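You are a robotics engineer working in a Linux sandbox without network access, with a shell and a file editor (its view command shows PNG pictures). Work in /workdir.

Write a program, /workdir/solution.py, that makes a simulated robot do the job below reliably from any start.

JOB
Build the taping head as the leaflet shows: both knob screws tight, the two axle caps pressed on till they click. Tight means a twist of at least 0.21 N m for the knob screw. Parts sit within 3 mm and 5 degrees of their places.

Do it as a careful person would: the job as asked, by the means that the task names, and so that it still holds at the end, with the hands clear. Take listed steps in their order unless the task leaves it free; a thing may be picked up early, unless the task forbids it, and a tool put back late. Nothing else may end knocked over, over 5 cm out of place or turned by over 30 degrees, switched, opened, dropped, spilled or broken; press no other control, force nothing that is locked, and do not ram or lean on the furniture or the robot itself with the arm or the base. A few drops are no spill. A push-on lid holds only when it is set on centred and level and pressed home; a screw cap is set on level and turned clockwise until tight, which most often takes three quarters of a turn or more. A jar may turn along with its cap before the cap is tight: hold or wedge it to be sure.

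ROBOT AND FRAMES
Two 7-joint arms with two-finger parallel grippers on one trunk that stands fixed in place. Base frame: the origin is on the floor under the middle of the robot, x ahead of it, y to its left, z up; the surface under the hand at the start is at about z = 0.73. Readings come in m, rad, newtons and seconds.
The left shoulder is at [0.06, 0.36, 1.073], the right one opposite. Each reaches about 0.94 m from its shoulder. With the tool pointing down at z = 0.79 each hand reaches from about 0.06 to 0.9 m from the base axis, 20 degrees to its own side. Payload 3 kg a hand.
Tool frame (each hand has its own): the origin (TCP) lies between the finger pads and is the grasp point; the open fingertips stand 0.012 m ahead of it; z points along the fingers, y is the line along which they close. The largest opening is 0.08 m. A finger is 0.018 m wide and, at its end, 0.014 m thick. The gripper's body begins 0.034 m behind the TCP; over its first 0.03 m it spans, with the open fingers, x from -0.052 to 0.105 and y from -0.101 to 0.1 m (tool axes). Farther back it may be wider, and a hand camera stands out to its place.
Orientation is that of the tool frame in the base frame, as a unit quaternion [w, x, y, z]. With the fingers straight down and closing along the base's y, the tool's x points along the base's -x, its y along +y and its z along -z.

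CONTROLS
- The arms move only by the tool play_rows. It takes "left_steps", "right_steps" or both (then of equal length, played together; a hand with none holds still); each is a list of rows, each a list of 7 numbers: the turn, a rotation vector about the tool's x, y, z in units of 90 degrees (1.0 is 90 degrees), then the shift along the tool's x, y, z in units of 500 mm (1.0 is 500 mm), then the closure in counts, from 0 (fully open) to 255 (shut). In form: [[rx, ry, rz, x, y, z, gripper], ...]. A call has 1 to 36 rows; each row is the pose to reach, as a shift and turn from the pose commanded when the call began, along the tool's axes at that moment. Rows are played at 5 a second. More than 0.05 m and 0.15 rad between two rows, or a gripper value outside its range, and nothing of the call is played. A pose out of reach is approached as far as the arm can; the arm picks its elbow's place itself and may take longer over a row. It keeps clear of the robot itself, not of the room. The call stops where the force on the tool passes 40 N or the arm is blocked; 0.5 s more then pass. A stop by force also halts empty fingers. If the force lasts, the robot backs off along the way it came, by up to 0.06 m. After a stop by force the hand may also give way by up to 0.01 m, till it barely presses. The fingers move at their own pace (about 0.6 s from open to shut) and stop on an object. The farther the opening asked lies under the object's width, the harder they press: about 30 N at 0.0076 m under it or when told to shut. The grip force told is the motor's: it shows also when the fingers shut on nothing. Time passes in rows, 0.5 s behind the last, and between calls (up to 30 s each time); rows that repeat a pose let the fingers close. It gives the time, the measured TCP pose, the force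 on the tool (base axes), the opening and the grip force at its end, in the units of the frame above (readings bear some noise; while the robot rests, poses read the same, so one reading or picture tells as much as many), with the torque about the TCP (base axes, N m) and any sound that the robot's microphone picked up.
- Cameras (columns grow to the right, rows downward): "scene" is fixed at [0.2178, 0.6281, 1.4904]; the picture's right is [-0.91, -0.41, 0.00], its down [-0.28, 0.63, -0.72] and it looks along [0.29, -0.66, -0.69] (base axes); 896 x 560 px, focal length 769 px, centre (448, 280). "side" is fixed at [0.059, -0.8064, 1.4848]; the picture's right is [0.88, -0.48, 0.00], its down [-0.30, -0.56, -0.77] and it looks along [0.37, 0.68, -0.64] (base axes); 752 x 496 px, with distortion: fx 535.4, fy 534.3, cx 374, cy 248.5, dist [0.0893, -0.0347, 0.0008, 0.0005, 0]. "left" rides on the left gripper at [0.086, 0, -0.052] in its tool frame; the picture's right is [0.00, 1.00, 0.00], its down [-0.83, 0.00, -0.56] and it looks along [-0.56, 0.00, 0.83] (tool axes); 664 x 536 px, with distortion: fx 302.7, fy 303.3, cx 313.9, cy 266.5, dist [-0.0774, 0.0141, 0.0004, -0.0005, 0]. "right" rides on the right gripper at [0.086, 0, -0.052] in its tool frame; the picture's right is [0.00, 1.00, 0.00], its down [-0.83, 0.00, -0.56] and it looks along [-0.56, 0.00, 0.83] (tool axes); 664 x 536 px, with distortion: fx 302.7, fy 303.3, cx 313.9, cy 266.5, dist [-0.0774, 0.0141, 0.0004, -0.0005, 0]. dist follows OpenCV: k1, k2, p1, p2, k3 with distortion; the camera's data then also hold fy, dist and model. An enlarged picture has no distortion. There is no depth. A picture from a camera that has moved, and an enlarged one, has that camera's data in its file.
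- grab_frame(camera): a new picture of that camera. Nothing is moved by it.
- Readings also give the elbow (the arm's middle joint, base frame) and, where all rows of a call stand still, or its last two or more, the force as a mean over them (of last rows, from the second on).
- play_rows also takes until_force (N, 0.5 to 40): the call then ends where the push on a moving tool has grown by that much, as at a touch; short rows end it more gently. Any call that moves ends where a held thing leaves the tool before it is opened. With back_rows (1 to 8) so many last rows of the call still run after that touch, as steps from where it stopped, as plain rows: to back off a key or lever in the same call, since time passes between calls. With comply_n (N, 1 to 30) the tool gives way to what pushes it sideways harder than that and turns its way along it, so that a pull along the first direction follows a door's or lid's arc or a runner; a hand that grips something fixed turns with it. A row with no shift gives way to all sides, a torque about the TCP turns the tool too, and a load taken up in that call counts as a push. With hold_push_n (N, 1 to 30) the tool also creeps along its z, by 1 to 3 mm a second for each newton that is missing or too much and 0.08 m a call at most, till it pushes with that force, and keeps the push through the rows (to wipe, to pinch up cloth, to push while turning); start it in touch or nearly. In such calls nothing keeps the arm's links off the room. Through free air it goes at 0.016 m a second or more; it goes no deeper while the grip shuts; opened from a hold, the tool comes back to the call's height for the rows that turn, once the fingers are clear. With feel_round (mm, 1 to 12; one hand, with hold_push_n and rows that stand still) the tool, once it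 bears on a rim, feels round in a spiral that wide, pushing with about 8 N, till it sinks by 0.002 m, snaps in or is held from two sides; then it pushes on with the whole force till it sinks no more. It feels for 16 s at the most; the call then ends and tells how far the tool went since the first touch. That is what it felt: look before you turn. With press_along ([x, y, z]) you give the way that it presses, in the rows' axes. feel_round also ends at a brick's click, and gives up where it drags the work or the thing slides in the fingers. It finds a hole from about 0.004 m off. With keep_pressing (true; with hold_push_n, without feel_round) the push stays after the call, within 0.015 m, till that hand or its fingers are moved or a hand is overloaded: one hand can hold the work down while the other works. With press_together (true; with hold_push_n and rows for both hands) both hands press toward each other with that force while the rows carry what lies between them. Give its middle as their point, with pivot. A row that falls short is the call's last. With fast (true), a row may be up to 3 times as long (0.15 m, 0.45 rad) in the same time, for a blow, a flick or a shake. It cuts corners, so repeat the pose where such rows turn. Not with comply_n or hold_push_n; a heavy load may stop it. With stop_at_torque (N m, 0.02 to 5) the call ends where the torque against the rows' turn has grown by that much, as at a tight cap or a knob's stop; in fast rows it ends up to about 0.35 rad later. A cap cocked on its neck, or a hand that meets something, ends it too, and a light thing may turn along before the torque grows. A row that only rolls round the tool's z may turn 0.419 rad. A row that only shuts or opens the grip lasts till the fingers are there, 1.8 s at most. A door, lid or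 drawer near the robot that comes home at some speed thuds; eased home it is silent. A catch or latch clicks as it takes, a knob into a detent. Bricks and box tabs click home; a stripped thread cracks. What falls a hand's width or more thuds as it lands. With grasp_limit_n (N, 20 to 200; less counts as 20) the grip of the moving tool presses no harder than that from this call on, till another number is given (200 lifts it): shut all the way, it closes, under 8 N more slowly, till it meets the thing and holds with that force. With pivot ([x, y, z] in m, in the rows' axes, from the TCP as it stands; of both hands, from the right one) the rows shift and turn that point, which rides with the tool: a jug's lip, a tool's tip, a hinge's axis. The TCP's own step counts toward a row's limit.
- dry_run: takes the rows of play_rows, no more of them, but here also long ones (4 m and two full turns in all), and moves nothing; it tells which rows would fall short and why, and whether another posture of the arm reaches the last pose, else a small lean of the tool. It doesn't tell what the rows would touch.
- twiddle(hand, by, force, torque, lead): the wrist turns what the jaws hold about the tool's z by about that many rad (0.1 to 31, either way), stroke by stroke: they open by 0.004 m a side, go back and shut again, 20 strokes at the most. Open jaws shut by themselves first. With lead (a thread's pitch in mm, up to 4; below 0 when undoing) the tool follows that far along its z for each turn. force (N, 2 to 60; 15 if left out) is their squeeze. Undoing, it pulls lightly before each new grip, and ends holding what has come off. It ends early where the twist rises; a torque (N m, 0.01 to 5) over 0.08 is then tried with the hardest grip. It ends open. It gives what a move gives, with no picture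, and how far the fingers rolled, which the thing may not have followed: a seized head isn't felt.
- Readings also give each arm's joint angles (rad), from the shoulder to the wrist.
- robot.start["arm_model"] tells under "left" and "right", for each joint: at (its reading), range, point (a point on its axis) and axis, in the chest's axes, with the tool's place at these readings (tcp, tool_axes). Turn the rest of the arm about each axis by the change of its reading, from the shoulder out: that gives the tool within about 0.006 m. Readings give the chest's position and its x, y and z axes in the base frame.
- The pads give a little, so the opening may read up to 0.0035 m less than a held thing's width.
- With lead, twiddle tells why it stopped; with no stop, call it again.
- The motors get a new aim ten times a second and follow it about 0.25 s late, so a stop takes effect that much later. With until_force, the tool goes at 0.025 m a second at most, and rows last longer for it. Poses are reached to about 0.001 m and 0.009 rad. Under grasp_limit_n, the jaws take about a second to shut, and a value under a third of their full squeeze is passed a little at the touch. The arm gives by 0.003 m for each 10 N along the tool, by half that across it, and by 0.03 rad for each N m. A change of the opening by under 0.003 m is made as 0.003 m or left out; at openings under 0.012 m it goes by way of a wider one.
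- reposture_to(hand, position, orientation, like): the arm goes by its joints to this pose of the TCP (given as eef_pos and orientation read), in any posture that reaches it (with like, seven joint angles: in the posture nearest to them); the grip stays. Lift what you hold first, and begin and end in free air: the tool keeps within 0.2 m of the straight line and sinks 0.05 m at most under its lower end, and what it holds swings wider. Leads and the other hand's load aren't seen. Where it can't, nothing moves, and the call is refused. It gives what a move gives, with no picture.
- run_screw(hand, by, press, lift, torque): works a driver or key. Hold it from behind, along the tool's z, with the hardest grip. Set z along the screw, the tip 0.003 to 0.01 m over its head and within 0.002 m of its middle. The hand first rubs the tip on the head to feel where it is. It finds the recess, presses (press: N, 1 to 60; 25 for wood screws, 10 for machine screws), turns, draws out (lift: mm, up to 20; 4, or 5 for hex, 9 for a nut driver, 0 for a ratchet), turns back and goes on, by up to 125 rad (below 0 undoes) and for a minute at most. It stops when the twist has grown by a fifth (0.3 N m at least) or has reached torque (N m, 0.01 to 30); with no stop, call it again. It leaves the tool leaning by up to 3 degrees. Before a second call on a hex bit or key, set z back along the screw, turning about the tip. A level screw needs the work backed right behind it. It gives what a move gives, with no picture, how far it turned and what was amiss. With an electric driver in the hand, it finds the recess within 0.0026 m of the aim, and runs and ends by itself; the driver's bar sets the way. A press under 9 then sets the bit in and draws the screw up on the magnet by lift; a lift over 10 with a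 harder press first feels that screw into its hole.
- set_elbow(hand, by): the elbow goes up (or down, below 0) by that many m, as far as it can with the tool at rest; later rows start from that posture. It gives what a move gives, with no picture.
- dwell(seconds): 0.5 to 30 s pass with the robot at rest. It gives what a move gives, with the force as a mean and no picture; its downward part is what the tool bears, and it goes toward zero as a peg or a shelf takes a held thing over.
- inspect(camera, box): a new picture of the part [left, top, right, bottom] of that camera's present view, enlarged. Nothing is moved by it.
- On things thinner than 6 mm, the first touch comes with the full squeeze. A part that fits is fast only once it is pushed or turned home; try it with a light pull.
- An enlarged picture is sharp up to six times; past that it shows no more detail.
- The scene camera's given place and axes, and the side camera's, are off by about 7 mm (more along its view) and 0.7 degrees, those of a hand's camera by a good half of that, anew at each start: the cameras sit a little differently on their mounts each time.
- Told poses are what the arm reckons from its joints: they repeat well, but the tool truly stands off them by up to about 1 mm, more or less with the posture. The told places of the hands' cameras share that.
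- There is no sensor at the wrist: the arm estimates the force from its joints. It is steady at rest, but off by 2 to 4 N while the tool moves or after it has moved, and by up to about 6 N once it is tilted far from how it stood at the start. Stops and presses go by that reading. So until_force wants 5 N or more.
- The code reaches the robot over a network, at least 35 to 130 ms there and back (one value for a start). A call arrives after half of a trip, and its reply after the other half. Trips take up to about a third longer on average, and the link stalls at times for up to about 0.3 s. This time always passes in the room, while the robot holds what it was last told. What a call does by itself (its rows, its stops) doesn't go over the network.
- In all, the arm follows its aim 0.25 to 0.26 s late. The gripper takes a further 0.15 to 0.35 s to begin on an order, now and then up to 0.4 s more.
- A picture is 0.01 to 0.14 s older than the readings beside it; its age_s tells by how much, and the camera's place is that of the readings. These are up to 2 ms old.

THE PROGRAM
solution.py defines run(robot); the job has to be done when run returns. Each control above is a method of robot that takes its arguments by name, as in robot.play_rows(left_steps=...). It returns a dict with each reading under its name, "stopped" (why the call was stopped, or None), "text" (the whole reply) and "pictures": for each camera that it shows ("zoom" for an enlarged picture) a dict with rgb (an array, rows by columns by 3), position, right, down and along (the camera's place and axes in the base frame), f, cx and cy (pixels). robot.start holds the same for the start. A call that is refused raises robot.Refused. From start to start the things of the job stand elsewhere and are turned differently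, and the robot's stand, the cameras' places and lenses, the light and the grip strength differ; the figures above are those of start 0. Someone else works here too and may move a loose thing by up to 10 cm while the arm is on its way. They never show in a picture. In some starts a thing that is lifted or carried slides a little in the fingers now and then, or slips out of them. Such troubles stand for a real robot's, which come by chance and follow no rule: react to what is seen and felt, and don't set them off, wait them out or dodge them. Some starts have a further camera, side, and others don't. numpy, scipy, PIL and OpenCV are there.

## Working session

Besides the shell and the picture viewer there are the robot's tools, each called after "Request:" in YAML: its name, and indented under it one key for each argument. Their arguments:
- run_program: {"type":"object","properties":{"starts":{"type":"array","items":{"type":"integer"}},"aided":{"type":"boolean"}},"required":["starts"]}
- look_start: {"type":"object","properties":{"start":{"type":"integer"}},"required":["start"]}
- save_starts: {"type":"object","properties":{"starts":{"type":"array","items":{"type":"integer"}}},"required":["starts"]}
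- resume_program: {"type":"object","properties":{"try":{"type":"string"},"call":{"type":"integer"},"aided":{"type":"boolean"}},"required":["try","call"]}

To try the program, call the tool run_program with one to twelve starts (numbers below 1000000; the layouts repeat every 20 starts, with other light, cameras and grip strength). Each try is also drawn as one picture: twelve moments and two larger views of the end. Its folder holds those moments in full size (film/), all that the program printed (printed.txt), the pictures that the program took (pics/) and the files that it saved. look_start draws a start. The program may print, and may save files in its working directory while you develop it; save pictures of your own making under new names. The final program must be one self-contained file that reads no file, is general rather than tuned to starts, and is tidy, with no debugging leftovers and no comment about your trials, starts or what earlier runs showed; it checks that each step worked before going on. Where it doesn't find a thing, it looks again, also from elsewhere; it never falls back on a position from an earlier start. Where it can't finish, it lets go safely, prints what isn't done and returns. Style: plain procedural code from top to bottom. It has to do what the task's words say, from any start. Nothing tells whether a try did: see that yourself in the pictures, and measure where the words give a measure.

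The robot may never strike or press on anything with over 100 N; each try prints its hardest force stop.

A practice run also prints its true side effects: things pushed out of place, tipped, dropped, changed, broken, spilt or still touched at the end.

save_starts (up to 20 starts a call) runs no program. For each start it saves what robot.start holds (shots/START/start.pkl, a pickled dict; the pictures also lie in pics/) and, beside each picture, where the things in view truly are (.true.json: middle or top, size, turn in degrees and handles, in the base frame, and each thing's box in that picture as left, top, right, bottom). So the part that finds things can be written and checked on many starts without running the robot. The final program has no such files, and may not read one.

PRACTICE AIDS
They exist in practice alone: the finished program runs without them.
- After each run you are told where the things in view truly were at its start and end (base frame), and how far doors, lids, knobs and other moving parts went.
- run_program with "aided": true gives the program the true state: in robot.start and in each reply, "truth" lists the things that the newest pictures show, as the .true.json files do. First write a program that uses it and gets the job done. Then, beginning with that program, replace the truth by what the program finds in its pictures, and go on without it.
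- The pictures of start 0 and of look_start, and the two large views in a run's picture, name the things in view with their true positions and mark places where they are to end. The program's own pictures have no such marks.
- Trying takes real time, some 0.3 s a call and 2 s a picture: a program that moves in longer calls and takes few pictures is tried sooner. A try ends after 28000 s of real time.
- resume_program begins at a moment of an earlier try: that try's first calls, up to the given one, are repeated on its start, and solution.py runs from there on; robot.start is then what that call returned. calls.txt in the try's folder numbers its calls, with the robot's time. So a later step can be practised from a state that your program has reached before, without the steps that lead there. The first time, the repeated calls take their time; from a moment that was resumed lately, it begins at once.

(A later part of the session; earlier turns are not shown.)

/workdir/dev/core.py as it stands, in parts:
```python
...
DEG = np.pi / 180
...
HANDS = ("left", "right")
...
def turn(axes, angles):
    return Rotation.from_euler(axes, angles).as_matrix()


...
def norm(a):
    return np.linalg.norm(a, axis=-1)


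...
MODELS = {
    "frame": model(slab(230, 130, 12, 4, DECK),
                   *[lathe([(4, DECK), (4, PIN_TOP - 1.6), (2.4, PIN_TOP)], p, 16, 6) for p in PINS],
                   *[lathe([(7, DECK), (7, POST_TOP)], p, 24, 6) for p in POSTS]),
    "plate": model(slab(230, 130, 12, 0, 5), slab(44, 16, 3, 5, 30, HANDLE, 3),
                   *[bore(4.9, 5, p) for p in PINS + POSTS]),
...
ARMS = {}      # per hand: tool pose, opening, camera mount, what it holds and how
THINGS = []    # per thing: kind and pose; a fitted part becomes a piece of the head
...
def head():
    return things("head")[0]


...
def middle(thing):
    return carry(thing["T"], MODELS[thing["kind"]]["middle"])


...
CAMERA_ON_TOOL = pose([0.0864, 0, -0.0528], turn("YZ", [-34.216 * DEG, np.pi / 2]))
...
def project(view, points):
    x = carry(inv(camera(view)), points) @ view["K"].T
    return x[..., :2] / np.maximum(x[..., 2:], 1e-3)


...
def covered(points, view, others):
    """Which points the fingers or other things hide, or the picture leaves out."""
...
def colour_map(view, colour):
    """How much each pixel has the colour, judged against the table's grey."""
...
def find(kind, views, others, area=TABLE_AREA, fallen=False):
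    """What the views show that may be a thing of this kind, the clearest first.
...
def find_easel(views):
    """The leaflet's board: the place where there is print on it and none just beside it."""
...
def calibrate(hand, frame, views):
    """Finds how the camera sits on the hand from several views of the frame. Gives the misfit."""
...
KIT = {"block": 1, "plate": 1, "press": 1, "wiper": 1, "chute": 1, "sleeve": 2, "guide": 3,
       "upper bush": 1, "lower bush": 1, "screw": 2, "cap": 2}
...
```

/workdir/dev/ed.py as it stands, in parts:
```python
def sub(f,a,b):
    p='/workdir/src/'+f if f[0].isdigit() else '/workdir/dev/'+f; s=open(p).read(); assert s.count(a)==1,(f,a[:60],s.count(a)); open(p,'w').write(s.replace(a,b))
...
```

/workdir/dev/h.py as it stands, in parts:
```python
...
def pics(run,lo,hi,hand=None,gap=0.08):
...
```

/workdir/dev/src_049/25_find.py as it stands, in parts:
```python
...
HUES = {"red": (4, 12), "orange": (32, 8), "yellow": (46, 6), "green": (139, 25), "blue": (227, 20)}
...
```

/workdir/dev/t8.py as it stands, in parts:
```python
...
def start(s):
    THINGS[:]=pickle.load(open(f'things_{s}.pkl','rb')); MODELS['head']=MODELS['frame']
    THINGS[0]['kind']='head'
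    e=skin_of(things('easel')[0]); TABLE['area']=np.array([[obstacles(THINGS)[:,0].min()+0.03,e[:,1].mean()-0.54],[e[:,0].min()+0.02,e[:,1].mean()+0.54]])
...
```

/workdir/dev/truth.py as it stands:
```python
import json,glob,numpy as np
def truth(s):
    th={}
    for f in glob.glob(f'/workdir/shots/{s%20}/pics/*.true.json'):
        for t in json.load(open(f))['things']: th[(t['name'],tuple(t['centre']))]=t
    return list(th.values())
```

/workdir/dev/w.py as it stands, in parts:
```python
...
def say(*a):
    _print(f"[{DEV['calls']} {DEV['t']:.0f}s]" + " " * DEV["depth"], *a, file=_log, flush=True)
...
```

```bash
cd /workdir; cat src/25_find.py src/50_search.py
```

```text
# ------------------------------------------------------------ finding things

HUES = {"red": (4, 12), "orange": (32, 8), "yellow": (46, 6), "green": (139, 25), "blue": (227, 20)}
CELL = 2 * MM
TABLE_AREA = np.array([[0.14, -0.80], [1.10, 0.70]])

# The ways each kind can rest: its tilt, its spin about its own axis, the colour and outline
# of the patch that marks it from above, and in how many ways it may be turned for one such patch.
RESTS = {
    "head": [(0, 0, "blue", rounded(230, 130, 12, DECK), 2), (0, 0, "black", rounded(44, 16, 3, 110, HANDLE), 2)],
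    "block": [(0, 0, "black", rounded(108, 44, 4, BLOCK_TOP), 1)],
    "plate": [(0, 0, "black", rounded(44, 16, 3, 30, HANDLE), 2)],
    "press": [(0, 0, "black", circle(24, 57), 1), (90, 0, "black", rounded(57, 48, 1, 24), 4)],
    "wiper": [(0, 0, "red", circle(17, 66), 1), (90, 0, "red", rounded(66, 34, 1, 17), 1)],
    "chute": [(0, 0, "green", rounded(58, 18, 4, 66), 2), (90, 0, "green", rounded(66, 18, 4, 55), 2),
              *[(90, spin, "green", rounded(66, 58, 1, 12), 4) for spin in (90, -90)]],
    "sleeve": [(0, 0, "dark", circle(7.5, 67), 1), (90, 0, "light", rounded(66, 12, 1, 20), 1)],
    "guide": [(0, 0, "dark", circle(4.5, 65), 1), (90, 0, "light", rounded(66, 22, 1, 14), 1)],
    "upper bush": [(0, 0, "orange", circle(15, 18), 1), (61.5, 0, "orange", circle(12, 12), 8),
                   (180, 0, "orange", circle(15, 5), 1)],
    "lower bush": [(0, 0, "orange", circle(15, 5), 1), (118.5, 0, "orange", circle(12, 12), 8),
                   (180, 0, "orange", circle(15, 18), 1)],
    "screw": [(65.5, 0, "red", circle(13, 16, (9, 0)), 8), (90, 0, "red", circle(12, 14, (11, 0)), 8),
              (180, 0, "red", circle(14, 10), 1)],
    "cap": [(0, 0, "yellow", circle(9, 12), 1), (90, 0, "yellow", circle(9, 9), 8),
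            (180, 0, "yellow", circle(9, 12), 1)],
}


def resting(kind, tilt, position, yaw, spin=0, level=TABLE_Z):
    """Pose of a thing that rests on a level face with this tilt."""
    shape, R = MODELS[kind], turn("YZ", [tilt * DEG, spin * DEG])
    shift = -R[:, 2] * shape["middle"][2]
    shift[2] = -(shape["edges"][:, :3] @ R[2]).min() if tilt else 0
    return pose([*position[:2], level], turn("z", yaw)) @ pose(shift, R)


def leaning_plate(tilt, spin):
    """How the plate rests with one edge on the table and the other on something else."""
    handle = carry(resting("plate", tilt, (0, 0), 0, spin, 0), rounded(44, 16, 3, 30, HANDLE) * MM) / MM
    return tilt, spin, "black", handle, 2


LEANING_PLATE = [leaning_plate(tilt, spin) for tilts, spins in (((12, 24), (0, 180)), ((16, 32, 48), (90, -90)))
                 for tilt in tilts for spin in spins]


def colour_map(view, colour):
    """How much each pixel has the colour, judged against the table's grey."""
    if "hsv" not in view:
        pixels = view["image"][:340:4, ::4].reshape(-1, 3)
        order = np.argsort(pixels.sum(1))
        grey = np.median(pixels[order[len(order) // 2:len(order) * 4 // 5]], axis=0)
        view["hsv"] = cv2.split(cv2.cvtColor(view["image"] / np.maximum(grey, 1), cv2.COLOR_RGB2HSV))
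    hue, saturation, value = view["hsv"]
    vivid = np.clip((saturation - 0.25) / 0.2, 0, 1)
    if colour == "black":
        return np.clip((0.72 - value) / 0.27, 0, 1) * (1 - vivid)
    if colour == "dark":
        return np.clip(1.2 - value, 0, 1) * (1 - 0.5 * vivid)
    if colour == "light":
        return np.clip((value - 0.8) / 0.4, 0, 1) * (1 - vivid)
    if colour == "print":
        lines = cv2.morphologyEx(value, cv2.MORPH_BLACKHAT, np.ones((7, 7), np.uint8)) > 0.06
        return np.minimum(3 * cv2.blur(lines.astype(np.float32), (9, 9)), 1) * (1 - vivid)
    centre, width = HUES[colour]
    return vivid * np.exp(-(((hue - centre + 180) % 360 - 180) / width) ** 4)


def plan_view(views, colour, height, area, others):
    """Map of a colour on a level plane, as the mean over the views that see each cell."""
    size = tuple(int(n) for n in (area[1] - area[0]) / CELL)
    x, y = np.meshgrid(*(np.linspace(a, b, n // 3) for a, b, n in zip(*area, size)))
    grid = np.c_[x.ravel(), y.ravel(), np.full(x.size, height)]
    plane = np.array([[CELL, 0, area[0, 0]], [0, CELL, area[0, 1]], [0, 0, height], [0, 0, 1]])
    total = weights = np.zeros(size[::-1], np.float32)
    for view in views:
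        seen = ~covered(grid, view, others) / norm(grid - camera(view)[:3, 3]) ** 2
        weight = cv2.resize(seen.reshape(x.shape).astype(np.float32), size)
        warp = view["K"] @ inv(camera(view))[:3] @ plane
        total = total + weight * cv2.warpPerspective(colour_map(view, colour), warp, size,
                                                     flags=cv2.INTER_LINEAR | cv2.WARP_INVERSE_MAP)
        weights = weights + weight
    return total / np.maximum(weights, 3)


def disc(radius):
    return cv2.getStructuringElement(cv2.MORPH_ELLIPSE, (2 * radius + 1,) * 2)


def template(outline, yaw):
    """Weights that reward a colour inside an outline and punish it just outside."""
    corners = (outline * MM @ turn("z", yaw).T)[:, :2] / CELL
    rim = int(np.clip(np.abs(corners).max() / 8, 3, 12))
    half = int(np.abs(corners).max()) + rim + 2
    inside = cv2.fillConvexPoly(np.zeros((2 * half + 1,) * 2, np.uint8), np.int32((corners + half) * 16), 1, shift=4)
    around = cv2.dilate(inside, disc(rim)) - inside
    return np.float32(inside / inside.sum() - around / around.sum())


def guesses(kind, rest, views, level, area, others, count):
    """The places where the patch of a resting thing shows best: its match, and poses to try."""
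    tilt, spin, colour, outline, ways = rest
    centre = outline.mean(0)
    radii = norm(outline - centre)
    plan = plan_view(views, colour, level + centre[2] * MM, area, others)
    if colour == "dark":
        plan = cv2.morphologyEx(plan, cv2.MORPH_TOPHAT, disc(int(radii.max() * MM / CELL) + 3))
    yaws = np.arange(0, np.pi, min(15 * DEG, 6 / radii.max())) if np.ptp(radii) > 0.1 else [0.0]
    best, which = np.zeros_like(plan), np.zeros(plan.shape, int)
    for k, yaw in enumerate(yaws):
        match = cv2.filter2D(plan, -1, template(outline - centre, yaw), borderType=cv2.BORDER_CONSTANT)
        best, which = np.maximum(best, match), np.where(match > best, k, which)
    for _ in range(count):
        _, match, _, cell = cv2.minMaxLoc(best)
        if match < (0.35 if colour in HUES else 0.2):
            return
        turns = yaws[which[cell[::-1]]] + np.arange(ways) * 2 * np.pi / ways
        patch = area[0] + CELL * np.array(cell)
        yield match, [resting(kind, tilt, patch - (turn("z", a) @ centre)[:2] * MM, a, spin, level) for a in turns]
        cv2.circle(best, cell, int(radii.max() * MM / CELL) + 4, 0, -1)


def best_views(views, point, count=4):
    """The views that show a point from nearest by."""
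    seeing = [v for v in views if not covered(point[None], v, [])[0]]
    return sorted(seeing, key=lambda v: norm(camera(v)[:3, 3] - point))[:count]


def is_loose(thing):
    """Whether what seems to be a thing is neither behind the easel nor a part that has been fitted already."""
    for easel in things("easel"):
        _, across, out = carry(inv(easel["T"]), middle(thing))
        if out < 0 and abs(across) < 0.206:
            return False
    for built in things("head"):
        core = carry(inv(built["T"]), 0.6 * skin_of(thing) + 0.4 * middle(thing))
        fitted = MODELS["head"]["planes"][len(MODELS["frame"]["planes"]):]
        if sum((core @ planes[:, :3].T < planes[:, 3]).all(1).mean() for planes in fitted) > 0.3:
            return False
    return True


def floors(others, area):
    """Where a thing may have come to rest, as level and area: the table, and the flat tops of other things."""
    tops = {"block": [BLOCK_TOP], "plate": [5], "head": [PLATE_TOP] if is_covered() else [DECK, POST_TOP, PIN_TOP]}
    found = [(TABLE_Z, area)]
    for thing in others:
        points = skin_of(thing)[:, :2]
        if (points.max(0) > area[0]).all() and (points.min(0) < area[1]).all():
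            bounds = np.array([points.min(0) - 0.03, points.max(0) + 0.03])
            found += [(TABLE_Z + top * MM, bounds) for top in tops.get(thing["kind"], ())]
    return found


def block_holes():
    """The poses of a screw in the free holes of the block."""
    stands = [block["T"] @ pose(np.array([*hole, BLOCK_TOP - SHANK]) * MM)
              for block in things("block") for hole in BLOCK_HOLES]
    return [T for T in stands if all(norm(screw["T"][:3, 3] - T[:3, 3]) > 0.01 for screw in things("screw"))]


def find(kind, views, others, area=TABLE_AREA, fallen=False):
    """What the views show that may be a thing of this kind, the clearest first.

    A fallen thing may rest in any way, on something else too, or lean.
    """
    rests, places, patches = RESTS[kind][:1], [(TABLE_Z, area)], []
    manners = [((8, 8, 0.15, 0.1, 0.1, 20), 6, 0)]
    if kind == "head":
        rests = [RESTS[kind][is_covered()]]
    elif fallen:
        rests, places = RESTS[kind], floors(others, area)
        patches = [(0.8, [T]) for T in block_holes() if kind == "screw"]
        manners.append(((10, 10, 10, 20, 20, 20), 10, 0.2))
        for rest in LEANING_PLATE if kind == "plate" else []:
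            patches += guesses(kind, rest, views, TABLE_Z, area, others, 8)
    for rest, (level, area) in itertools.product(rests, places):
        patches += guesses(kind, rest, views, level, area, others, 12 if level == TABLE_Z else 2)
    found = []
    for (match, starts), (freedom, reach, handicap) in itertools.product(patches, manners):
        near = best_views(views, carry(starts[0], MODELS[kind]["middle"]))
        T, share = clearest(fit(kind, start, near, freedom, reach, others) for start in starts)
        found.append({"kind": kind, "T": T, "share": share, "score": share + match - handicap})
    found = [thing for thing in found if thing["share"] > 0.3 and thing["score"] > 0.7 and is_loose(thing)]
    return sorted(found, key=lambda thing: -thing["score"])


def find_easel(views):
    """The leaflet's board: the place where there is print on it and none just beside it."""
    rim = [((x, side * 206), (0, side)) for x in range(-130, 60, 20) for side in (-1, 1)]
    rim += [((-146, y), (-1, 0)) for y in range(-190, 191, 20)]
    gaps = (-45, -22, -2, 14, 30, 50)
    points = np.array([(x + gap * dx, y + gap * dy, 0) for gap in gaps for (x, y), (dx, dy) in rim]) * MM
    signs = np.repeat([1, -1], 3 * len(rim))
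    maps = [colour_map(view, "print") for view in views]
    best = np.array([0.75, 0.0, 0.0])
    for spans, count in (((0.3, 0.4, 0.5), (31, 33, 11)), ((0.025, 0.03, 0.12), (11, 13, 9))):
        xs, ys, yaws = (np.linspace(b - s, b + s, n) for b, s, n in zip(best, spans, count))
        shifts = np.array([(x, y, 0) for x in xs for y in ys])
        boards = np.concatenate([carry(resting("easel", -60, (0, 0), yaw), points) + shifts[:, None] for yaw in yaws])
        score = 0
        for view, printed in zip(views, maps):
            seen = cv2.remap(printed, project(view, boards).astype(np.float32), None, cv2.INTER_LINEAR)
            score = score + seen @ signs
        turned, shifted = divmod(score.argmax(), len(shifts))
        best = np.r_[shifts[shifted, :2], yaws[turned]]
    T, share = fit("easel", resting("easel", -60, best[:2], best[2]), views, (8, 8, 1, 0.1, 0.1, 3), 10)
    return [{"kind": "easel", "T": T}] if share > 0.3 else []


def calibrate(hand, frame, views):
    """Finds how the camera sits on the hand from several views of the frame. Gives the misfit."""
    marks = np.array([(*p, z) for p in PINS + POSTS for z in (DECK, PIN_TOP)]) * MM
    fits = max(([fit("frame", frame["T"] @ pose(rotation=turn("z", flip)), [view], (10, 10, 10, 3, 3, 3), 12)
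                 for view in views] for flip in (0, np.pi)), key=lambda found: sum(share for _, share in found))
    seen = [(view, project(view, carry(T, marks))) for view, (T, share) in zip(views, fits) if share > 0.65]
    if len(seen) < 4:
        return np.inf
    start = clearest(fits)[0]

    def misfit(x):
        ARMS[hand]["mount"], frame["T"] = CAMERA_ON_TOOL @ twist(x[:6]), start @ twist(x[6:])
        points = carry(frame["T"], marks)
        errors = [(project(view, points) - uv) * norm(points - camera(view)[:3, 3])[:, None] / view["K"][0, 0]
                  for view, uv in seen]
        level = [2 * (frame["T"][2, 3] - TABLE_Z), *(0.6 * frame["T"][:2, 2])]
        return np.r_[np.ravel(errors), level, 0.15 * x[:3], 0.06 * x[3:6]] / MM

    errors = misfit(least_squares(misfit, np.zeros(12), x_scale=MM).x)
    return np.sqrt(np.mean(errors[:-9] ** 2)) * MM


# --------------------------------------------------------------- searching

KIT = {"block": 1, "plate": 1, "press": 1, "wiper": 1, "chute": 1, "sleeve": 2, "guide": 3,
       "upper bush": 1, "lower bush": 1, "screw": 2, "cap": 2}
LOOKOUTS = [(0.44, 0.40), (0.66, 0.38), (0.66, 0.12), (0.42, 0.10)]
LOOKOUT_Z = TABLE_Z + 0.295
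SURVEY_YAWS = (0, -50 * DEG, 40 * DEG)


def measure_thing(view, thing, reach=4):
    """Measures a thing that stands or lies about where it was. Tells whether it is there."""
    kind, others = thing["kind"], without(thing)
    fair, good = (0.55, 0.7) if kind in ("head", "block") else (0.7, 0.82)
    floor = min(TABLE_Z - 0.002, skin_of(thing)[:, 2].min())
    for rocking in (4, 0.1) if lean(thing["T"]) > 2 * DEG else (0.1,):
        freedom = (5, 5, 2, 0.2, 0.2, 3) if kind == "head" else (5, 5, 0.5, rocking, rocking, 8)
        T, share = fit(kind, thing["T"], [view], freedom, reach, others)
        if carry(T, MODELS[kind]["skin"])[:, 2].min() > floor:
            break
    if share < good:
        starts = [pose([x, y, 0]) @ thing["T"] for x, y in itertools.product((0, -0.005, 0.005), repeat=2)]
        beside, better = clearest(fit(kind, start, [view], freedom, 3, others) for start in starts)
        if better >= good:
            T, share = beside, better
    if share >= fair:
        thing["T"] = T
    return share >= fair


def is_there(robot, hand, thing, reach=4):
    return measure_thing(look(robot, hand, skin_of(thing)), thing, reach)


def measure_grip(robot, hand):
    """Sees whether the held thing has slid or turned in the fingers, and by how much."""
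    arm = ARMS[hand]
    thing = arm["held"]
    kind, T, axes = thing["kind"], thing["T"], arm["tool"][:3, :3]
    views = [look(robot, hand, skin_of(thing))]
    T, share = fit(kind, T, views, (0.3, 0.3, 0.3, 0.2, 0.2, 0.2), 1, (), axes)
    if share < 0.9:
        starts = [raised(T, -drop) for drop in (0, 0.005, 0.01, 0.015)]
        for freedom in ((1, 0.3, 4, 0.3, 0.5, 0.3), (3, 0.5, 4, 1, 8, 1)):
            moved, better = clearest(fit(kind, start, views, freedom, 3, (), axes) for start in starts)
            if better > max(0.6, share + 0.08):
                T, share = moved, better
    if share > 0.6:
        arm["grip"] = inv(T) @ arm["tool"]
        follow()


def shows(view, thing):
    """Whether most of a thing ought to be seen in a view."""
    return covered(skin_of(thing), view, without(thing)).mean() < 0.4


def gone(views, spot, least):
    """The things round a spot that should show in the views and have less support; nudged ones are noted anew."""
    lost = []
    for thing in without(*things("easel"), *things("block")):
        if thing.get("sure") or norm(skin_of(thing)[:, :2] - spot[:2]).min() > 0.22:
            continue
        seeing = [view for view in views if shows(view, thing)]
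        if not seeing:
            continue
        T, share = fit(thing["kind"], thing["T"], seeing, (3, 3, 0.5, 0.1, 0.1, 3), 3, without(thing))
        if share < least:
            lost.append(thing)
        elif share > 0.65 and norm((T - thing["T"])[:3, 3]) > 0.003:
            thing["T"] = T
    return lost


def survey(robot, yaw):
    """Pictures of the whole table from both hands."""
    views = []
    for hand in HANDS:
        make_room(robot, hand)
        for x, y in LOOKOUTS:
            lookout = pose([x, SIDE[hand] * y - 0.04, 1.0], pointing(SIDE[hand] * yaw, 15 * DEG))
            if travel(robot, hand, aloft(lookout, boxes_of(hand), LOOKOUT_Z)):
                views.append(look(robot, hand))
    return views


def free_hand(point):
    """The empty hand that is best placed to look at a point."""
    empty = [hand for hand in HANDS if not ARMS[hand]["held"]]
    return min(empty, key=lambda hand: norm(point - SHOULDER[hand]) + 0.15 * is_parked(hand))


def views_round(robot, hand, point, turns, points=None):
    """Pictures from over a point, with the hand turned and tilted in these ways."""
    make_room(robot, hand)
    out = (point - SHOULDER[hand])[:2]
    over = np.r_[SHOULDER[hand][:2] + unit(out) * np.clip(norm(out), 0.33, 0.68), TABLE_Z + 0.25]
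    boxes, solids = boxes_of(hand), obstacles(things("easel"))
    for yaw, tilt in turns:
        T = pose(over, pointing(mid_yaw(hand, over) + SIDE[hand] * yaw * DEG, tilt * DEG))
        if clearance(T, boxes, solids) < 0.02:
            T = aloft(T, boxes, LOOKOUT_Z)
        if travel(robot, hand, T):
            yield look(robot, hand, points)


def confirmed(robot, candidates, count, certain):
    """Up to so many of the candidates; those that score less than certain are looked at closely first."""
    chosen, doubts = [], 0
    for thing in candidates:
        if len(chosen) == count or doubts == count + 5:
            break
        if any(norm(middle(thing) - middle(other)) < 0.015 for other in without(*things("head")) + chosen):
            continue
        if thing["score"] < certain:
            doubts += 1
            spot = middle(thing)
            views = views_round(robot, free_hand(spot), spot, [(0, 0), (90, 0)], skin_of(thing))
            if not any(measure_thing(view, thing, 5) for view in views):
                continue
        chosen.append(thing)
    return chosen


def trace(robot, thing, views, area):
    """Finds a lost thing in the views; where it does not show, they are added to from all over the table."""
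    for yaw in (*SURVEY_YAWS, None):
        for found in confirmed(robot, find(thing["kind"], views, THINGS, area, True) if views else [], 1, np.inf):
            thing.update(sure=norm(middle(found) - middle(thing)) < 0.005, T=found["T"])
            return
        if yaw and thing["kind"] != "plate" and tip_frame(robot):
            views.clear()
        if yaw is not None:
            views += survey(robot, yaw)
            area = TABLE_AREA
    raise Trouble(f"the {NAMES[thing['kind']]} was not found again")


def look_for(robot, lost):
    """Finds things again, and any that they have knocked rather than only hidden."""
    spot = middle(lost[0])
    THINGS[:] = without(*lost)
    views = list(views_round(robot, free_hand(spot), spot, [(100, 5), (0, 5), (-100, 5)]))
    knocked = gone(views, spot, 0.5)
    THINGS[:] = without(*knocked)
    for k, thing in sorted(enumerate(lost + knocked), key=lambda entry: entry[1]["kind"] != "head"):
        if k < len(lost) or any(shows(view, thing) for view in views):
            trace(robot, thing, views, spot[:2] + [[-0.24], [0.24]] if len(views) <= 3 else TABLE_AREA)
        THINGS.append(thing)


def set_cameras(robot):
    """Calibrates both hand cameras on the bare frame."""
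    turns = [(130, 0), (65, -12), (0, 15), (-60, 0), (-120, 0)]
    for hand in reversed(HANDS):
        for _ in range(3):
            views = list(views_round(robot, hand, middle(head()), turns, skin_of(head())))
            if calibrate(hand, head(), views) < 0.5 * MM:
                break
            ARMS[hand]["mount"] = CAMERA_ON_TOOL
            look_for(robot, [head()])
        else:
            raise Trouble("the cameras could not be calibrated")


def missing():
    return [kind for kind, count in {"head": 1, "easel": 1, **KIT}.items() if len(things(kind)) < count]


def take_stock(robot):
    """Finds the frame, the easel and all the parts."""
    views = []
    for yaw in SURVEY_YAWS:
        views += survey(robot, yaw)
        if not things("easel"):
            THINGS.extend(find_easel(views))
        if not things("head"):
            THINGS.extend(find("head", views, THINGS)[:1])
            if not things("head"):
                continue
            set_cameras(robot)
        for kind, count in KIT.items():
            if len(things(kind)) < count:
                candidates = find(kind, views, THINGS, fallen=yaw != 0)
                THINGS.extend(confirmed(robot, candidates, count - len(things(kind)), 1.15))
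        if not missing():
            easel = skin_of(things("easel")[0])
            near, far, centre = obstacles(THINGS)[:, 0].min() + 0.03, easel[:, 0].min(), easel[:, 1].mean()
            TABLE["area"] = np.array([[near, centre - 0.54], [far + 0.02, centre + 0.54]])
            return
    raise Trouble(f"the {NAMES[missing()[0]]} was not found")
```

```bash
cd /workdir/runs; python - <<'E'
import cv2,glob,numpy as np,os
fs=sorted(glob.glob('054_start262/pics/*.png'),key=lambda f:int(os.path.basename(f).split('_')[0]))
print(len(fs),[os.path.basename(f)[:-4] for f in fs])
fs=[f for f in fs if 'zoom' not in f and 'scene' not in f and 'side' not in f][:20]
ims=[]
for f in fs:
    im=cv2.resize(cv2.imread(f),(332,268),interpolation=cv2.INTER_AREA); cv2.putText(im,os.path.basename(f),(4,14),0,.5,(0,255,255)); ims.append(im)
while len(ims)%5: ims.append(ims[0]*0)
cv2.imwrite('/tmp/v.png',np.vstack([np.hstack(ims[i:i+5]) for i in range(0,len(ims),5)]))
E
```

```text
41 ['000_scene', '000_left', '000_right', '000_side', '006_left', '009_left', '013_left', '016_left', '022_right', '026_right', '029_right', '033_right', '037_zoom', '040_zoom', '044_zoom', '047_zoom', '051_zoom', '059_zoom', '062_zoom', '066_zoom', '069_zoom', '073_zoom', '078_zoom', '081_zoom', '084_zoom', '089_left', '092_left', '095_left', '099_left', '105_right', '108_right', '112_right', '115_right', '121_left', '125_left', '128_left', '131_left', '137_right', '140_right', '143_right', '147_right']
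```

View /tmp/v.png

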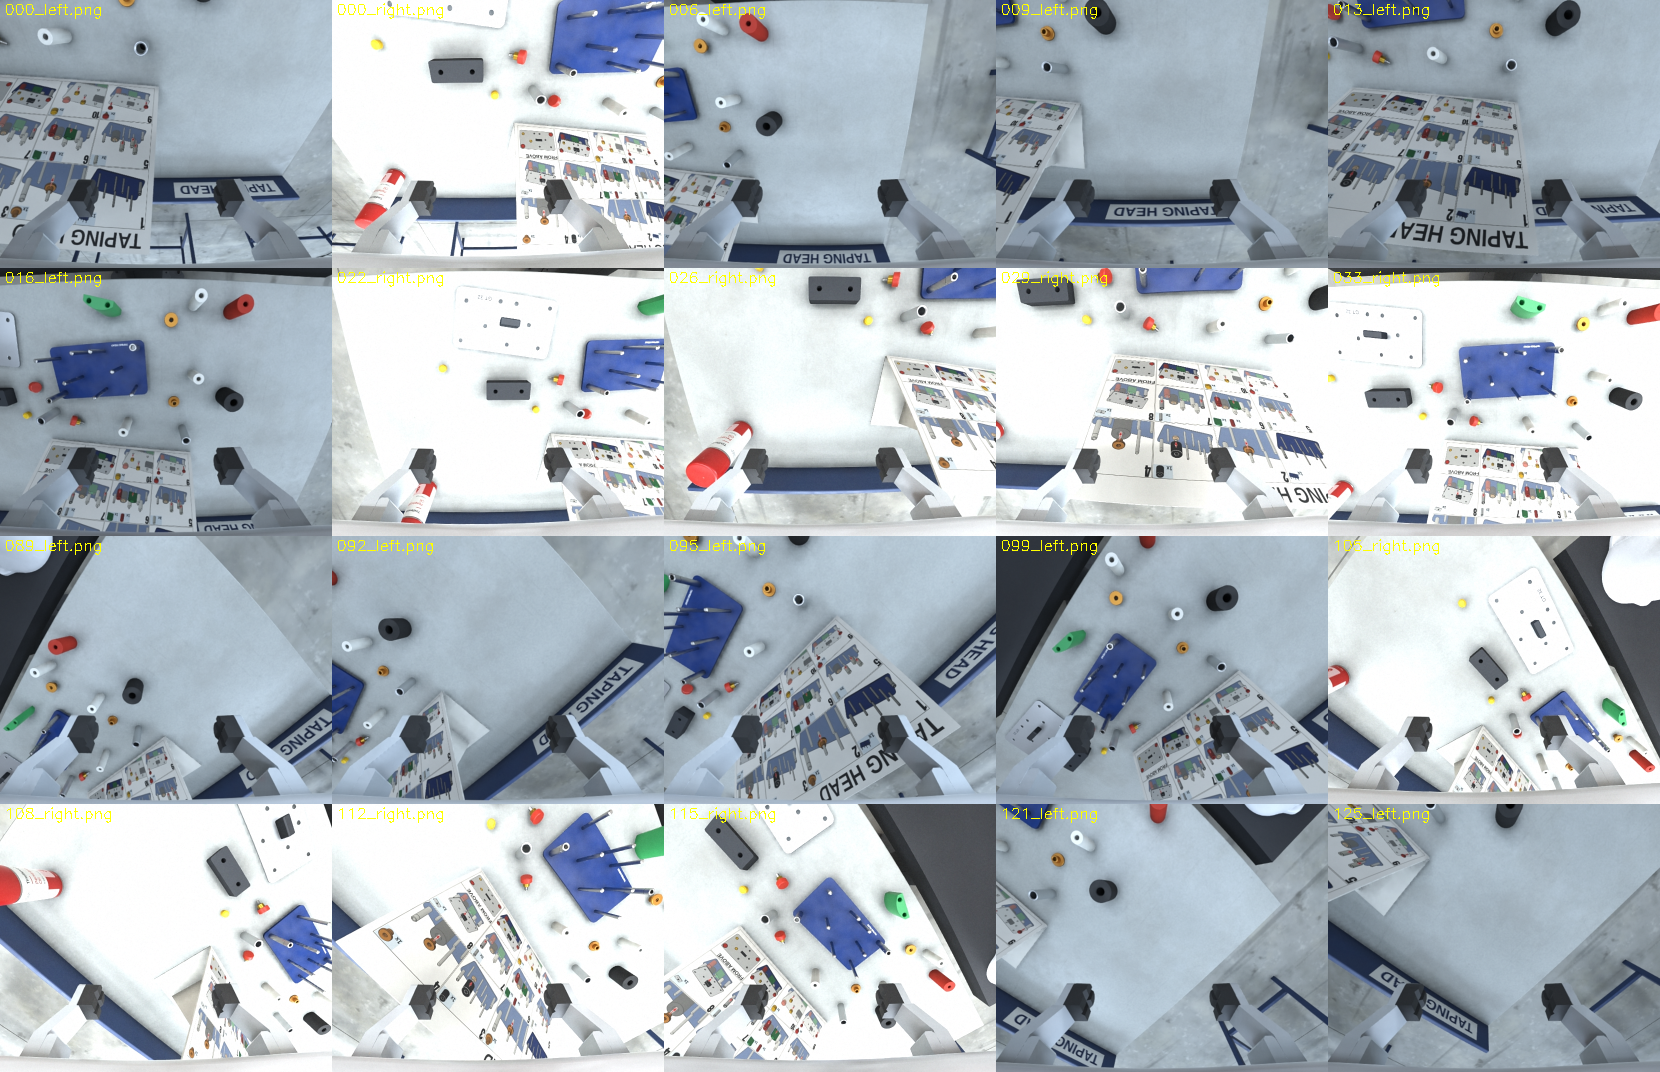

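```bash
cd /workdir/dev; cat ../src/20_vision.py; cat > t73.py <<'E'
import glob,cv2,numpy as np,os,sys
R={}
for d in glob.glob('/workdir/runs/*_start*')+glob.glob('/workdir/shots/*'):
    s=int(d.split('start')[-1].split('/')[-1]) if 'runs' in d else int(d.split('/')[-1])
    for h in ('left','right'):
        f=glob.glob(f'{d}/pics/000_{h}.png')+glob.glob(f'{d}/pics/*{h}.png')
        if f and (s,h) not in R and '000' in f[0]:
            im=cv2.imread(f[0])[:,:,::-1].astype(float); p=im[:340:4,::4].reshape(-1,3); o=np.argsort(p.sum(1))
            R[s,h]=(np.median(p[o[len(o)//2:len(o)*4//5]],0),(p.max(1)>=253).mean())
L=sorted(R,key=lambda k:(-R[k][0].mean(),-R[k][1]))
print(len(L))
for k in L[:16]+L[-6:]: print(k,R[k][0],round(R[k][1],2))
E
python t73.py; ls ../shots | tr '\n' ' '; ls ../shots/$(ls ../shots | head -1)/*
```

```text
# ---------------------------------------------------------------- pictures

CAMERA_ON_TOOL = pose([0.0864, 0, -0.0528], turn("YZ", [-34.216 * DEG, np.pi / 2]))


def told_tool(picture):
    axes = Rotation.from_matrix(np.array([picture["right"], picture["down"], picture["along"]]).T)
    return pose(picture["position"], axes.as_matrix()) @ inv(CAMERA_ON_TOOL)


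def intrinsics(picture):
    return np.array([[picture["f"], 0, picture["cx"] - 0.5],
                     [0, picture.get("fy", picture["f"]), picture["cy"] - 0.5], [0, 0, 1]])


def make_view(hand, picture, opening):
    K, image = intrinsics(picture), picture["rgb"]
    if picture.get("dist") is not None:
        image = cv2.undistort(image, K, np.asarray(picture["dist"], float))
    image = cv2.GaussianBlur(image.astype(np.float32), (0, 0), 0.8)
    grain = np.median(norm(image[::4, 2::4] - image[::4, :-2:4])) / 2
    return {"hand": hand, "image": image, "K": K, "tool": told_tool(picture), "opening": opening,
            "faint": max(2.5, 2.5 * grain)}


def camera(view):
    return view["tool"] @ ARMS[view["hand"]]["mount"]


def project(view, points):
    x = carry(inv(camera(view)), points) @ view["K"].T
    return x[..., :2] / np.maximum(x[..., 2:], 1e-3)


def zoom_box(hand, points, margin):
    """Box of the hand camera's picture that holds these points with a margin round them."""
    arm = ARMS[hand]
    x = carry(inv(arm["tool"] @ arm["mount"]), points)
    x[:, 2] = np.maximum(x[:, 2], 0.03)
    x[:, :2] = np.clip(x[:, :2], -1.3 * x[:, 2:], 1.3 * x[:, 2:])
    uv = cv2.projectPoints(x, np.zeros(3), np.zeros(3), arm["K"], arm["dist"])[0][:, 0]
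    size = arm["size"]
    low, high = np.clip(uv.min(0), 0, size), np.clip(uv.max(0), 0, size)
    extent = high - low + 2 * margin * arm["K"][0, 0] / x[:, 2].mean()
    half = size / 2 * np.clip((extent / size).max(), 1 / 6, 1)
    centre = np.clip((low + high) / 2, half, size - half)
    return [int(v) for v in (*(centre - half), *(centre + half))]


def look(robot, hand, points=None, margin=0.012):
    """A picture from the hand's camera, enlarged on the points if any are given."""
    arm = ARMS[hand]
    if points is None:
        picture = robot.grab_frame(camera=hand)["pictures"][hand]
    else:
        picture = robot.inspect(camera=hand, box=zoom_box(hand, points, margin))["pictures"]["zoom"]
    view = make_view(hand, picture, arm["opening"])
    arm["trim"] = inv(arm["told"]) @ view["tool"]
    arm["tool"] = view["tool"]
    follow()
    if arm["held"]:
        view["load"] = arm["held"], dict(arm["held"])
    return view


# ------------------------------------------------------------ edge fitting

def behind(points, eye, bodies, slack=0.3 * MM):
    """Which points are hidden from the eye by one of the convex bodies."""
    hidden = np.zeros(len(points), bool)
    for planes in bodies:
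        a = points @ planes[:, :3].T - planes[:, 3] + slack
        b = planes[:, :3] @ eye - planes[:, 3] + slack
        t = a / np.where(a == b, 1e-12, a - b)
        enters = np.where((a > 0) & (b <= 0), t, 0).max(1)
        leaves = np.where((a <= 0) & (b > 0), t, 1).min(1)
        hidden |= (enters < leaves) & ~((a > 0) & (b > 0)).any(1)
    return hidden


def covered(points, view, others):
    """Which points the fingers or other things hide, or the picture leaves out."""
    eye = camera(view)[:3, 3]
    uv = project(view, points)
    hidden = ((uv < 6) | (uv > np.array(view["image"].shape[1::-1]) - 7)).any(1)
    boxes = [np.c_[np.vstack([-np.eye(3), np.eye(3)]), np.r_[-low, high]]
             for low, high in hand_boxes(view["opening"])[:7]]
    back = inv(view["tool"])
    hidden |= behind(carry(back, points), carry(back, eye), boxes, -0.5 * MM)
    rays = unit(points - eye)
    held, as_held = view.get("load", (None, None))
    for thing in (as_held if other is held else other for other in others):
        shape, back = MODELS[thing["kind"]], inv(thing["T"])
        near = np.nonzero(~hidden & (norm(np.cross(rays, middle(thing) - eye)) < shape["radius"]))[0]
        if len(near):
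            hidden[near] = behind(carry(back, points[near]), carry(back, eye), shape["planes"], -0.2 * MM)
    return hidden


def visible_edges(kind, T, view, others):
    shape = MODELS[kind]
    edges = shape["edges"]
    eye = carry(inv(T), camera(view)[:3, 3])
    rays = eye - edges[:, :3]
    front_a, front_b = (edges[:, 6:9] * rays).sum(1) > 0, (edges[:, 9:12] * rays).sum(1) > 0
    keep = (front_a != front_b) | (front_a & front_b & (edges[:, 12] != SMOOTH))
    edges, rays = edges[keep], unit(rays[keep])
    lifted = edges[:, :3] + 0.004 * rays * (edges[:, 12:] == BORE)
    keep = ~behind(lifted, eye, shape["planes"])
    keep[keep] = ~covered(carry(T, lifted[keep]), view, others)
    return edges[keep]


def find_edges(view, points, directions, reach):
    """Searches the picture across model edges.

    Gives, for each point, the direction in space across its edge, how far that
    way the picture's edge lies, its strength, and the size of a pixel there.
    """
    C = camera(view)
    uv = project(view, points)
    along = unit(project(view, points + 1e-4 * directions) - uv)
    across = along[:, ::-1] * [1, -1]
    normal = unit(np.cross(points - C[:3, 3], directions))
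    gain = ((project(view, points + 1e-4 * normal) - uv) * across).sum(1) / 1e-4
    span = max(1.5, reach * np.median(np.abs(gain)))
    steps = np.arange(-np.ceil(1.5 * span) - 1, np.ceil(1.5 * span) + 1.1, 0.5)
    line = uv[:, None] + steps[None, :, None] * across[:, None]
    profile = sum(cv2.remap(view["image"], (line + k * along[:, None]).astype(np.float32), None,
                            cv2.INTER_LINEAR, borderMode=cv2.BORDER_REPLICATE) for k in (-1.5, 0, 1.5)) / 3
    slope = norm(profile[:, 2:] - profile[:, :-2])
    before, here, after, steps = slope[:, :-2], slope[:, 1:-1], slope[:, 2:], steps[2:-2]
    peaks = (here >= after) & (here > before) & (here > view["faint"])
    merit = peaks * np.sqrt(here) * np.exp(-0.5 * (steps / span) ** 2)
    best = np.arange(len(points)), merit.argmax(1)
    bend = np.minimum(before[best] - 2 * here[best] + after[best], -1e-6)
    shift = steps[best[1]] + 0.5 * np.clip(0.5 * (before[best] - after[best]) / bend, -1, 1)
    return normal, shift / gain, here[best] * peaks[best] / view["faint"], 1 / np.abs(gain)


def measure(T, edges, views, reach):
    """find_edges over several views, with the points in front."""
    found = []
    for view, e in zip(views, edges):
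        if len(e):
            points = carry(T, e[:, :3])
            found.append((points, *find_edges(view, points, e[:, 3:6] @ T[:3, :3].T, reach)))
    return [np.concatenate(column) for column in zip(*found)]


def support(kind, T, views, others=()):
    """Share of the model's visible edge points that the pictures show; a few points count for little."""
    edges = [visible_edges(kind, T, view, others) for view in views]
    count = sum(len(e) for e in edges)
    if not count:
        return 0.0
    _, _, offset, strength, pixel = measure(T, edges, views, 0.4 * MM)
    return np.sum((strength > 0) & (np.abs(offset) < np.maximum(0.5 * MM, 0.9 * pixel))) / max(count, 35)


def fit(kind, start, views, freedom, reach, others=(), axes=np.eye(3)):
    """Pose that lays the model's edges on the pictures', and its support.

    freedom: how far the pose may stray from the start, along and about the
    axes, in mm and degrees. reach: how far off the edges are first sought, in mm.
    """
    freedom = np.asarray(freedom, float) * np.repeat([MM, DEG], 3)
    pivot = pose(carry(start, MODELS[kind]["middle"]), axes)
    x, T = np.zeros(6), start
    for reach in np.geomspace(reach, 0.5, int(2.5 * np.log(reach / 0.5)) + 2) * MM:
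        edges = [visible_edges(kind, T, view, others) for view in views]
        if sum(len(e) for e in edges) < 8:
            return T, 0.0
        points, normal, offset, strength, pixel = measure(T, edges, views, reach)
        arms = points - carry(T, MODELS[kind]["middle"])
        J = np.c_[normal @ axes, np.cross(arms, normal) @ axes] * freedom
        sigma = np.maximum(0.5 * pixel, max(0.12 * MM, 0.4 * reach))
        step = np.zeros(6)
        for _ in range(6):
            weight = np.minimum(strength / 4, 1) / (sigma ** 2 + (offset - J @ step) ** 2) / 4
            step = np.linalg.solve(J.T @ (J * weight[:, None]) + np.eye(6), J.T @ (weight * offset) - x)
        x = x + step
        T = pivot @ twist(x * freedom) @ inv(pivot) @ start
    return T, support(kind, T, views, others)


def clearest(fits):
    return max(fits, key=lambda result: result[1])
460
(262, 'right') [254. 255. 255.] 0.61
(3, 'right') [246. 247. 240.] 0.28
(214, 'right') [227. 245. 251.] 0.34
(142, 'left') [224. 229. 225.] 0.01
(178, 'left') [225. 225. 216.] 0.01
(173, 'left') [224. 222. 209.] 0.01
(113, 'left') [214. 223. 218.] 0.0
(208, 'right') [217. 222. 210.] 0.12
(167, 'left') [208. 216. 221.] 0.0
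(117, 'right') [212. 217. 215.] 0.08
(175, 'left') [209. 217. 208.] 0.0
(239, 'right') [175. 213. 237.] 0.11
(32, 'left') [203. 212. 210.] 0.0
(67, 'left') [205. 209. 207.] 0.01
(112, 'left') [213. 210. 197.] 0.01
(219, 'right') [211. 211. 196.] 0.01
(25, 'left') [141. 135. 126.] 0.0
(228, 'left') [136. 135. 125.] 0.0
(110, 'left') [135. 133. 125.] 0.0
(57, 'left') [136. 131. 121.] 0.0
(196, 'right') [130. 131. 124.] 0.0
(70, 'right') [119. 116. 109.] 0.0
0 1 10 11 12 13 14 15 16 17 18 19 2 3 4 5 6 7 8 9 ../shots/0/start.pkl

../shots/0/pics:
000_left.json
000_left.png
000_left.true.json
000_right.json
000_right.png
000_right.true.json
000_scene.json
000_scene.png
000_scene.true.json
000_side.json
000_side.png
000_side.true.json
```

```bash
cd /workdir/dev; cat > t74.py <<'E'
from h import *
run=sys.argv[1]
for h in HANDS: ARMS[h]={'mount':CAMERA_ON_TOOL,'held':None}
MODELS['head']=MODELS['frame']
V=pics(run,1,34)
THINGS.extend(find_easel(V)); THINGS.extend(find('head',V,THINGS)[:1])
for h,lo,hi in (('right',35,55),('left',56,75)):
    Z=[v for v in pics(run,lo,hi,h)]
    print(h,len(Z),calibrate(h,head(),Z))
only=[v for v in V if v['hand']=='right']
for name,W in (('all',V),('right',only)):
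  print('==',name)
  del THINGS[2:]
  for kind,count in KIT.items():
    c=find(kind,W,THINGS)
    print(kind,[f"{middle(t)[:2].round(3)} {t['share']:.2f}/{t['score']:.2f}" for t in c[:count+2]])
    THINGS.extend([t for t in c if t['score']>1.1 and not any(norm(middle(t)-middle(o))<.015 for o in THINGS[2:])][:count])
for v in V:
    colour_map(v,'red')
    for n,p in (('cap',[.522,-.31,.744]),('cap',[.411,-.552,.744]),('ub',[.288,.091,.748]),('screw',[.438,-.267,.75]),('wiper',[.265,.228,.78]),('chute',[.267,-.051,.79]),('frame',[.39,-.08,.742])):
        p=np.array([p])
        if v['hand']=='right' and not covered(p,v,[])[0]:
            u,w=project(v,p)[0].astype(int); sl=np.s_[w-3:w+4,u-3:u+4]
            print(v['n'],n,np.median(v['image'][sl].reshape(-1,3),0),[round(float(np.median(c[sl])),2) for c in v['hsv']])
E
python t74.py 054_start262
```

```text
right 5 0.00015851696104474098
left 5 9.794140820073866e-05
== all
block ['[ 0.465 -0.39 ] 0.97/1.49', '[0.969 0.278] 0.43/0.71']
plate ['[ 0.311 -0.401] 0.65/1.23', '[ 0.442 -0.409] 0.31/0.83']
press ['[0.465 0.238] 0.90/1.38']
wiper ['[0.264 0.228] 0.84/1.49', '[ 0.762 -0.614] 0.30/0.85']
chute ['[ 0.267 -0.051] 0.81/1.39']
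sleeve ['[0.56  0.131] 0.78/1.27', '[ 0.511 -0.221] 0.75/1.20']
guide ['[ 0.539 -0.021] 0.69/1.07', '[0.41  0.148] 0.61/1.01', '[0.253 0.141] 0.60/0.98']
upper bush ['[0.288 0.091] 0.80/1.41', '[0.485 0.104] 0.37/0.75']
lower bush ['[0.482 0.105] 0.74/1.55']
screw ['[ 0.438 -0.266] 0.79/1.45', '[ 0.539 -0.16 ] 0.74/1.43', '[ 0.809 -0.657] 0.48/0.94', '[ 0.798 -0.644] 0.43/0.80']
cap []
== right
block ['[ 0.465 -0.39 ] 0.97/1.49', '[0.465 0.242] 0.39/1.20']
plate ['[ 0.311 -0.401] 0.65/1.23', '[ 0.442 -0.409] 0.31/0.83']
press ['[0.466 0.239] 0.95/1.50', '[0.447 0.187] 0.31/0.91']
wiper ['[0.277 0.169] 0.34/1.04', '[ 0.762 -0.614] 0.30/0.85']
chute ['[ 0.267 -0.051] 0.85/1.40']
sleeve ['[ 0.511 -0.221] 0.75/1.21', '[0.56  0.131] 0.62/1.09']
guide ['[0.561 0.133] 0.36/0.94', '[ 0.539 -0.021] 0.51/0.82', '[0.411 0.148] 0.51/0.76', '[0.254 0.141] 0.47/0.74']
upper bush ['[0.477 0.095] 0.52/1.05']
lower bush ['[0.482 0.104] 0.69/1.42']
screw ['[ 0.539 -0.16 ] 0.77/1.50', '[ 0.438 -0.266] 0.80/1.50', '[0.262 0.21 ] 0.44/1.02', '[ 0.809 -0.657] 0.48/0.94']
cap []
22 cap [254.426 253.716  90.252] [59.85, 0.65, 1.0]
22 cap [254.865 254.493 103.839] [59.81, 0.59, 1.0]
22 screw [242.873 194.761  88.452] [45.07, 0.63, 0.95]
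22 frame [ 80.306 108.71  193.014] [224.86, 0.58, 0.76]
26 cap [254.742 254.304 111.921] [56.46, 0.57, 1.05]
29 cap [254.629 254.368 108.327] [59.76, 0.58, 1.0]
33 cap [254.616 254.089  96.723] [59.89, 0.62, 1.0]
33 ub [118.103  78.988  28.673] [34.21, 0.76, 0.46]
33 screw [216.618 101.955  68.809] [14.77, 0.7, 0.85]
33 chute [141.823 254.443 184.992] [142.97, 0.44, 1.0]
33 frame [ 88.887 113.351 189.419] [225.43, 0.53, 0.74]
```

```bash
cd /workdir/dev; cp -r ../src src_053; python - <<'E'
from ed import *
sub('25_find.py','''    centre, width = HUES[colour]
    return vivid * np.exp(-(((hue - centre + 180) % 360 - 180) / width) ** 4)
''','''    centre, width = HUES[colour]
    off = (hue - centre + 180) % 360 - 180
    off -= np.clip(off, 0, 14) * (view["image"][..., 0] > BURNT)  # a red channel at its limit shifts hues to yellow
    return vivid * np.exp(-(off / width) ** 4)
''')
sub('20_vision.py','''turn("YZ", [-34.216 * DEG, np.pi / 2]))
''','''turn("YZ", [-34.216 * DEG, np.pi / 2]))
BURNT = 250  # a channel that is brighter than this may be overexposed
''')
open('w.py','a').write('''
BRIGHT = False
GAINS = {}
_su6 = set_up
def set_up(robot):
    if BRIGHT:
        g = np.random.default_rng(int(robot.start["pictures"]["left"]["rgb"].sum()) % 100000); u = g.random(); levels = {}
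        for h in HANDS:
            p = robot.start["pictures"][h]["rgb"][:340:4, ::4].reshape(-1, 3).astype(float); o = np.argsort(p.sum(1))
            levels[h] = np.median(p[o[len(o) // 2:len(o) * 4 // 5]], 0).mean()
        want = {"right": 275} if u < 0.5 else {"left": 285} if u < 0.8 else {"left": 270, "right": 265}
        if max(levels.values()) < 240: GAINS.update({h: want[h] / levels[h] for h in want})
        say("GAINS", GAINS, levels)
    _su6(robot)
_make_view = make_view
def make_view(hand, picture, opening):
    if hand in GAINS: picture = dict(picture, rgb=np.clip(picture["rgb"] * GAINS[hand], 0, 255).astype(np.uint8))
    return _make_view(hand, picture, opening)
''')
E
python build.py && python t74.py 054_start262 | grep -E '==|cap \[.\[|bush|wiper|screw \[.\['; python - <<'E'
import cv2,numpy as np
for f in ('016_left','033_right'):
    im=cv2.imread(f'/workdir/runs/054_start262/pics/{f}.png')[:,:,::-1].astype(int)
    b=(im[...,2]-im[...,0]>70)[:300]; print(f,np.median(im[:300][b],0))
print(np.median(cv2.imread('/workdir/runs/054_start262/pics/016_left.png')[90:140,100:300,::-1].reshape(-1,3),0))
E
python build.py w.py 'MAX_CALLS=1500; BRIGHT=True'
```

```text
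== all
wiper ['[0.264 0.228] 0.84/1.49', '[ 0.762 -0.614] 0.30/0.85']
upper bush ['[0.288 0.091] 0.80/1.41', '[0.484 0.104] 0.33/0.71']
lower bush ['[0.482 0.105] 0.74/1.56']
screw ['[ 0.438 -0.266] 0.79/1.45', '[ 0.539 -0.16 ] 0.74/1.43', '[ 0.809 -0.657] 0.48/0.94', '[ 0.798 -0.644] 0.43/0.80']
cap ['[ 0.522 -0.31 ] 0.73/1.39', '[ 0.412 -0.552] 0.63/1.29']
== right
wiper ['[0.277 0.169] 0.34/1.04', '[ 0.762 -0.614] 0.30/0.85']
upper bush ['[0.486 0.094] 0.44/1.00']
lower bush ['[0.482 0.104] 0.69/1.46']
screw ['[ 0.539 -0.16 ] 0.77/1.50', '[ 0.438 -0.266] 0.80/1.50', '[0.262 0.21 ] 0.44/1.02', '[ 0.809 -0.657] 0.48/0.94']
cap ['[ 0.522 -0.31 ] 0.73/1.39', '[ 0.412 -0.552] 0.63/1.29']
016_left [ 47.  66. 123.]
033_right [ 86. 110. 182.]
[156. 171. 182.]
```

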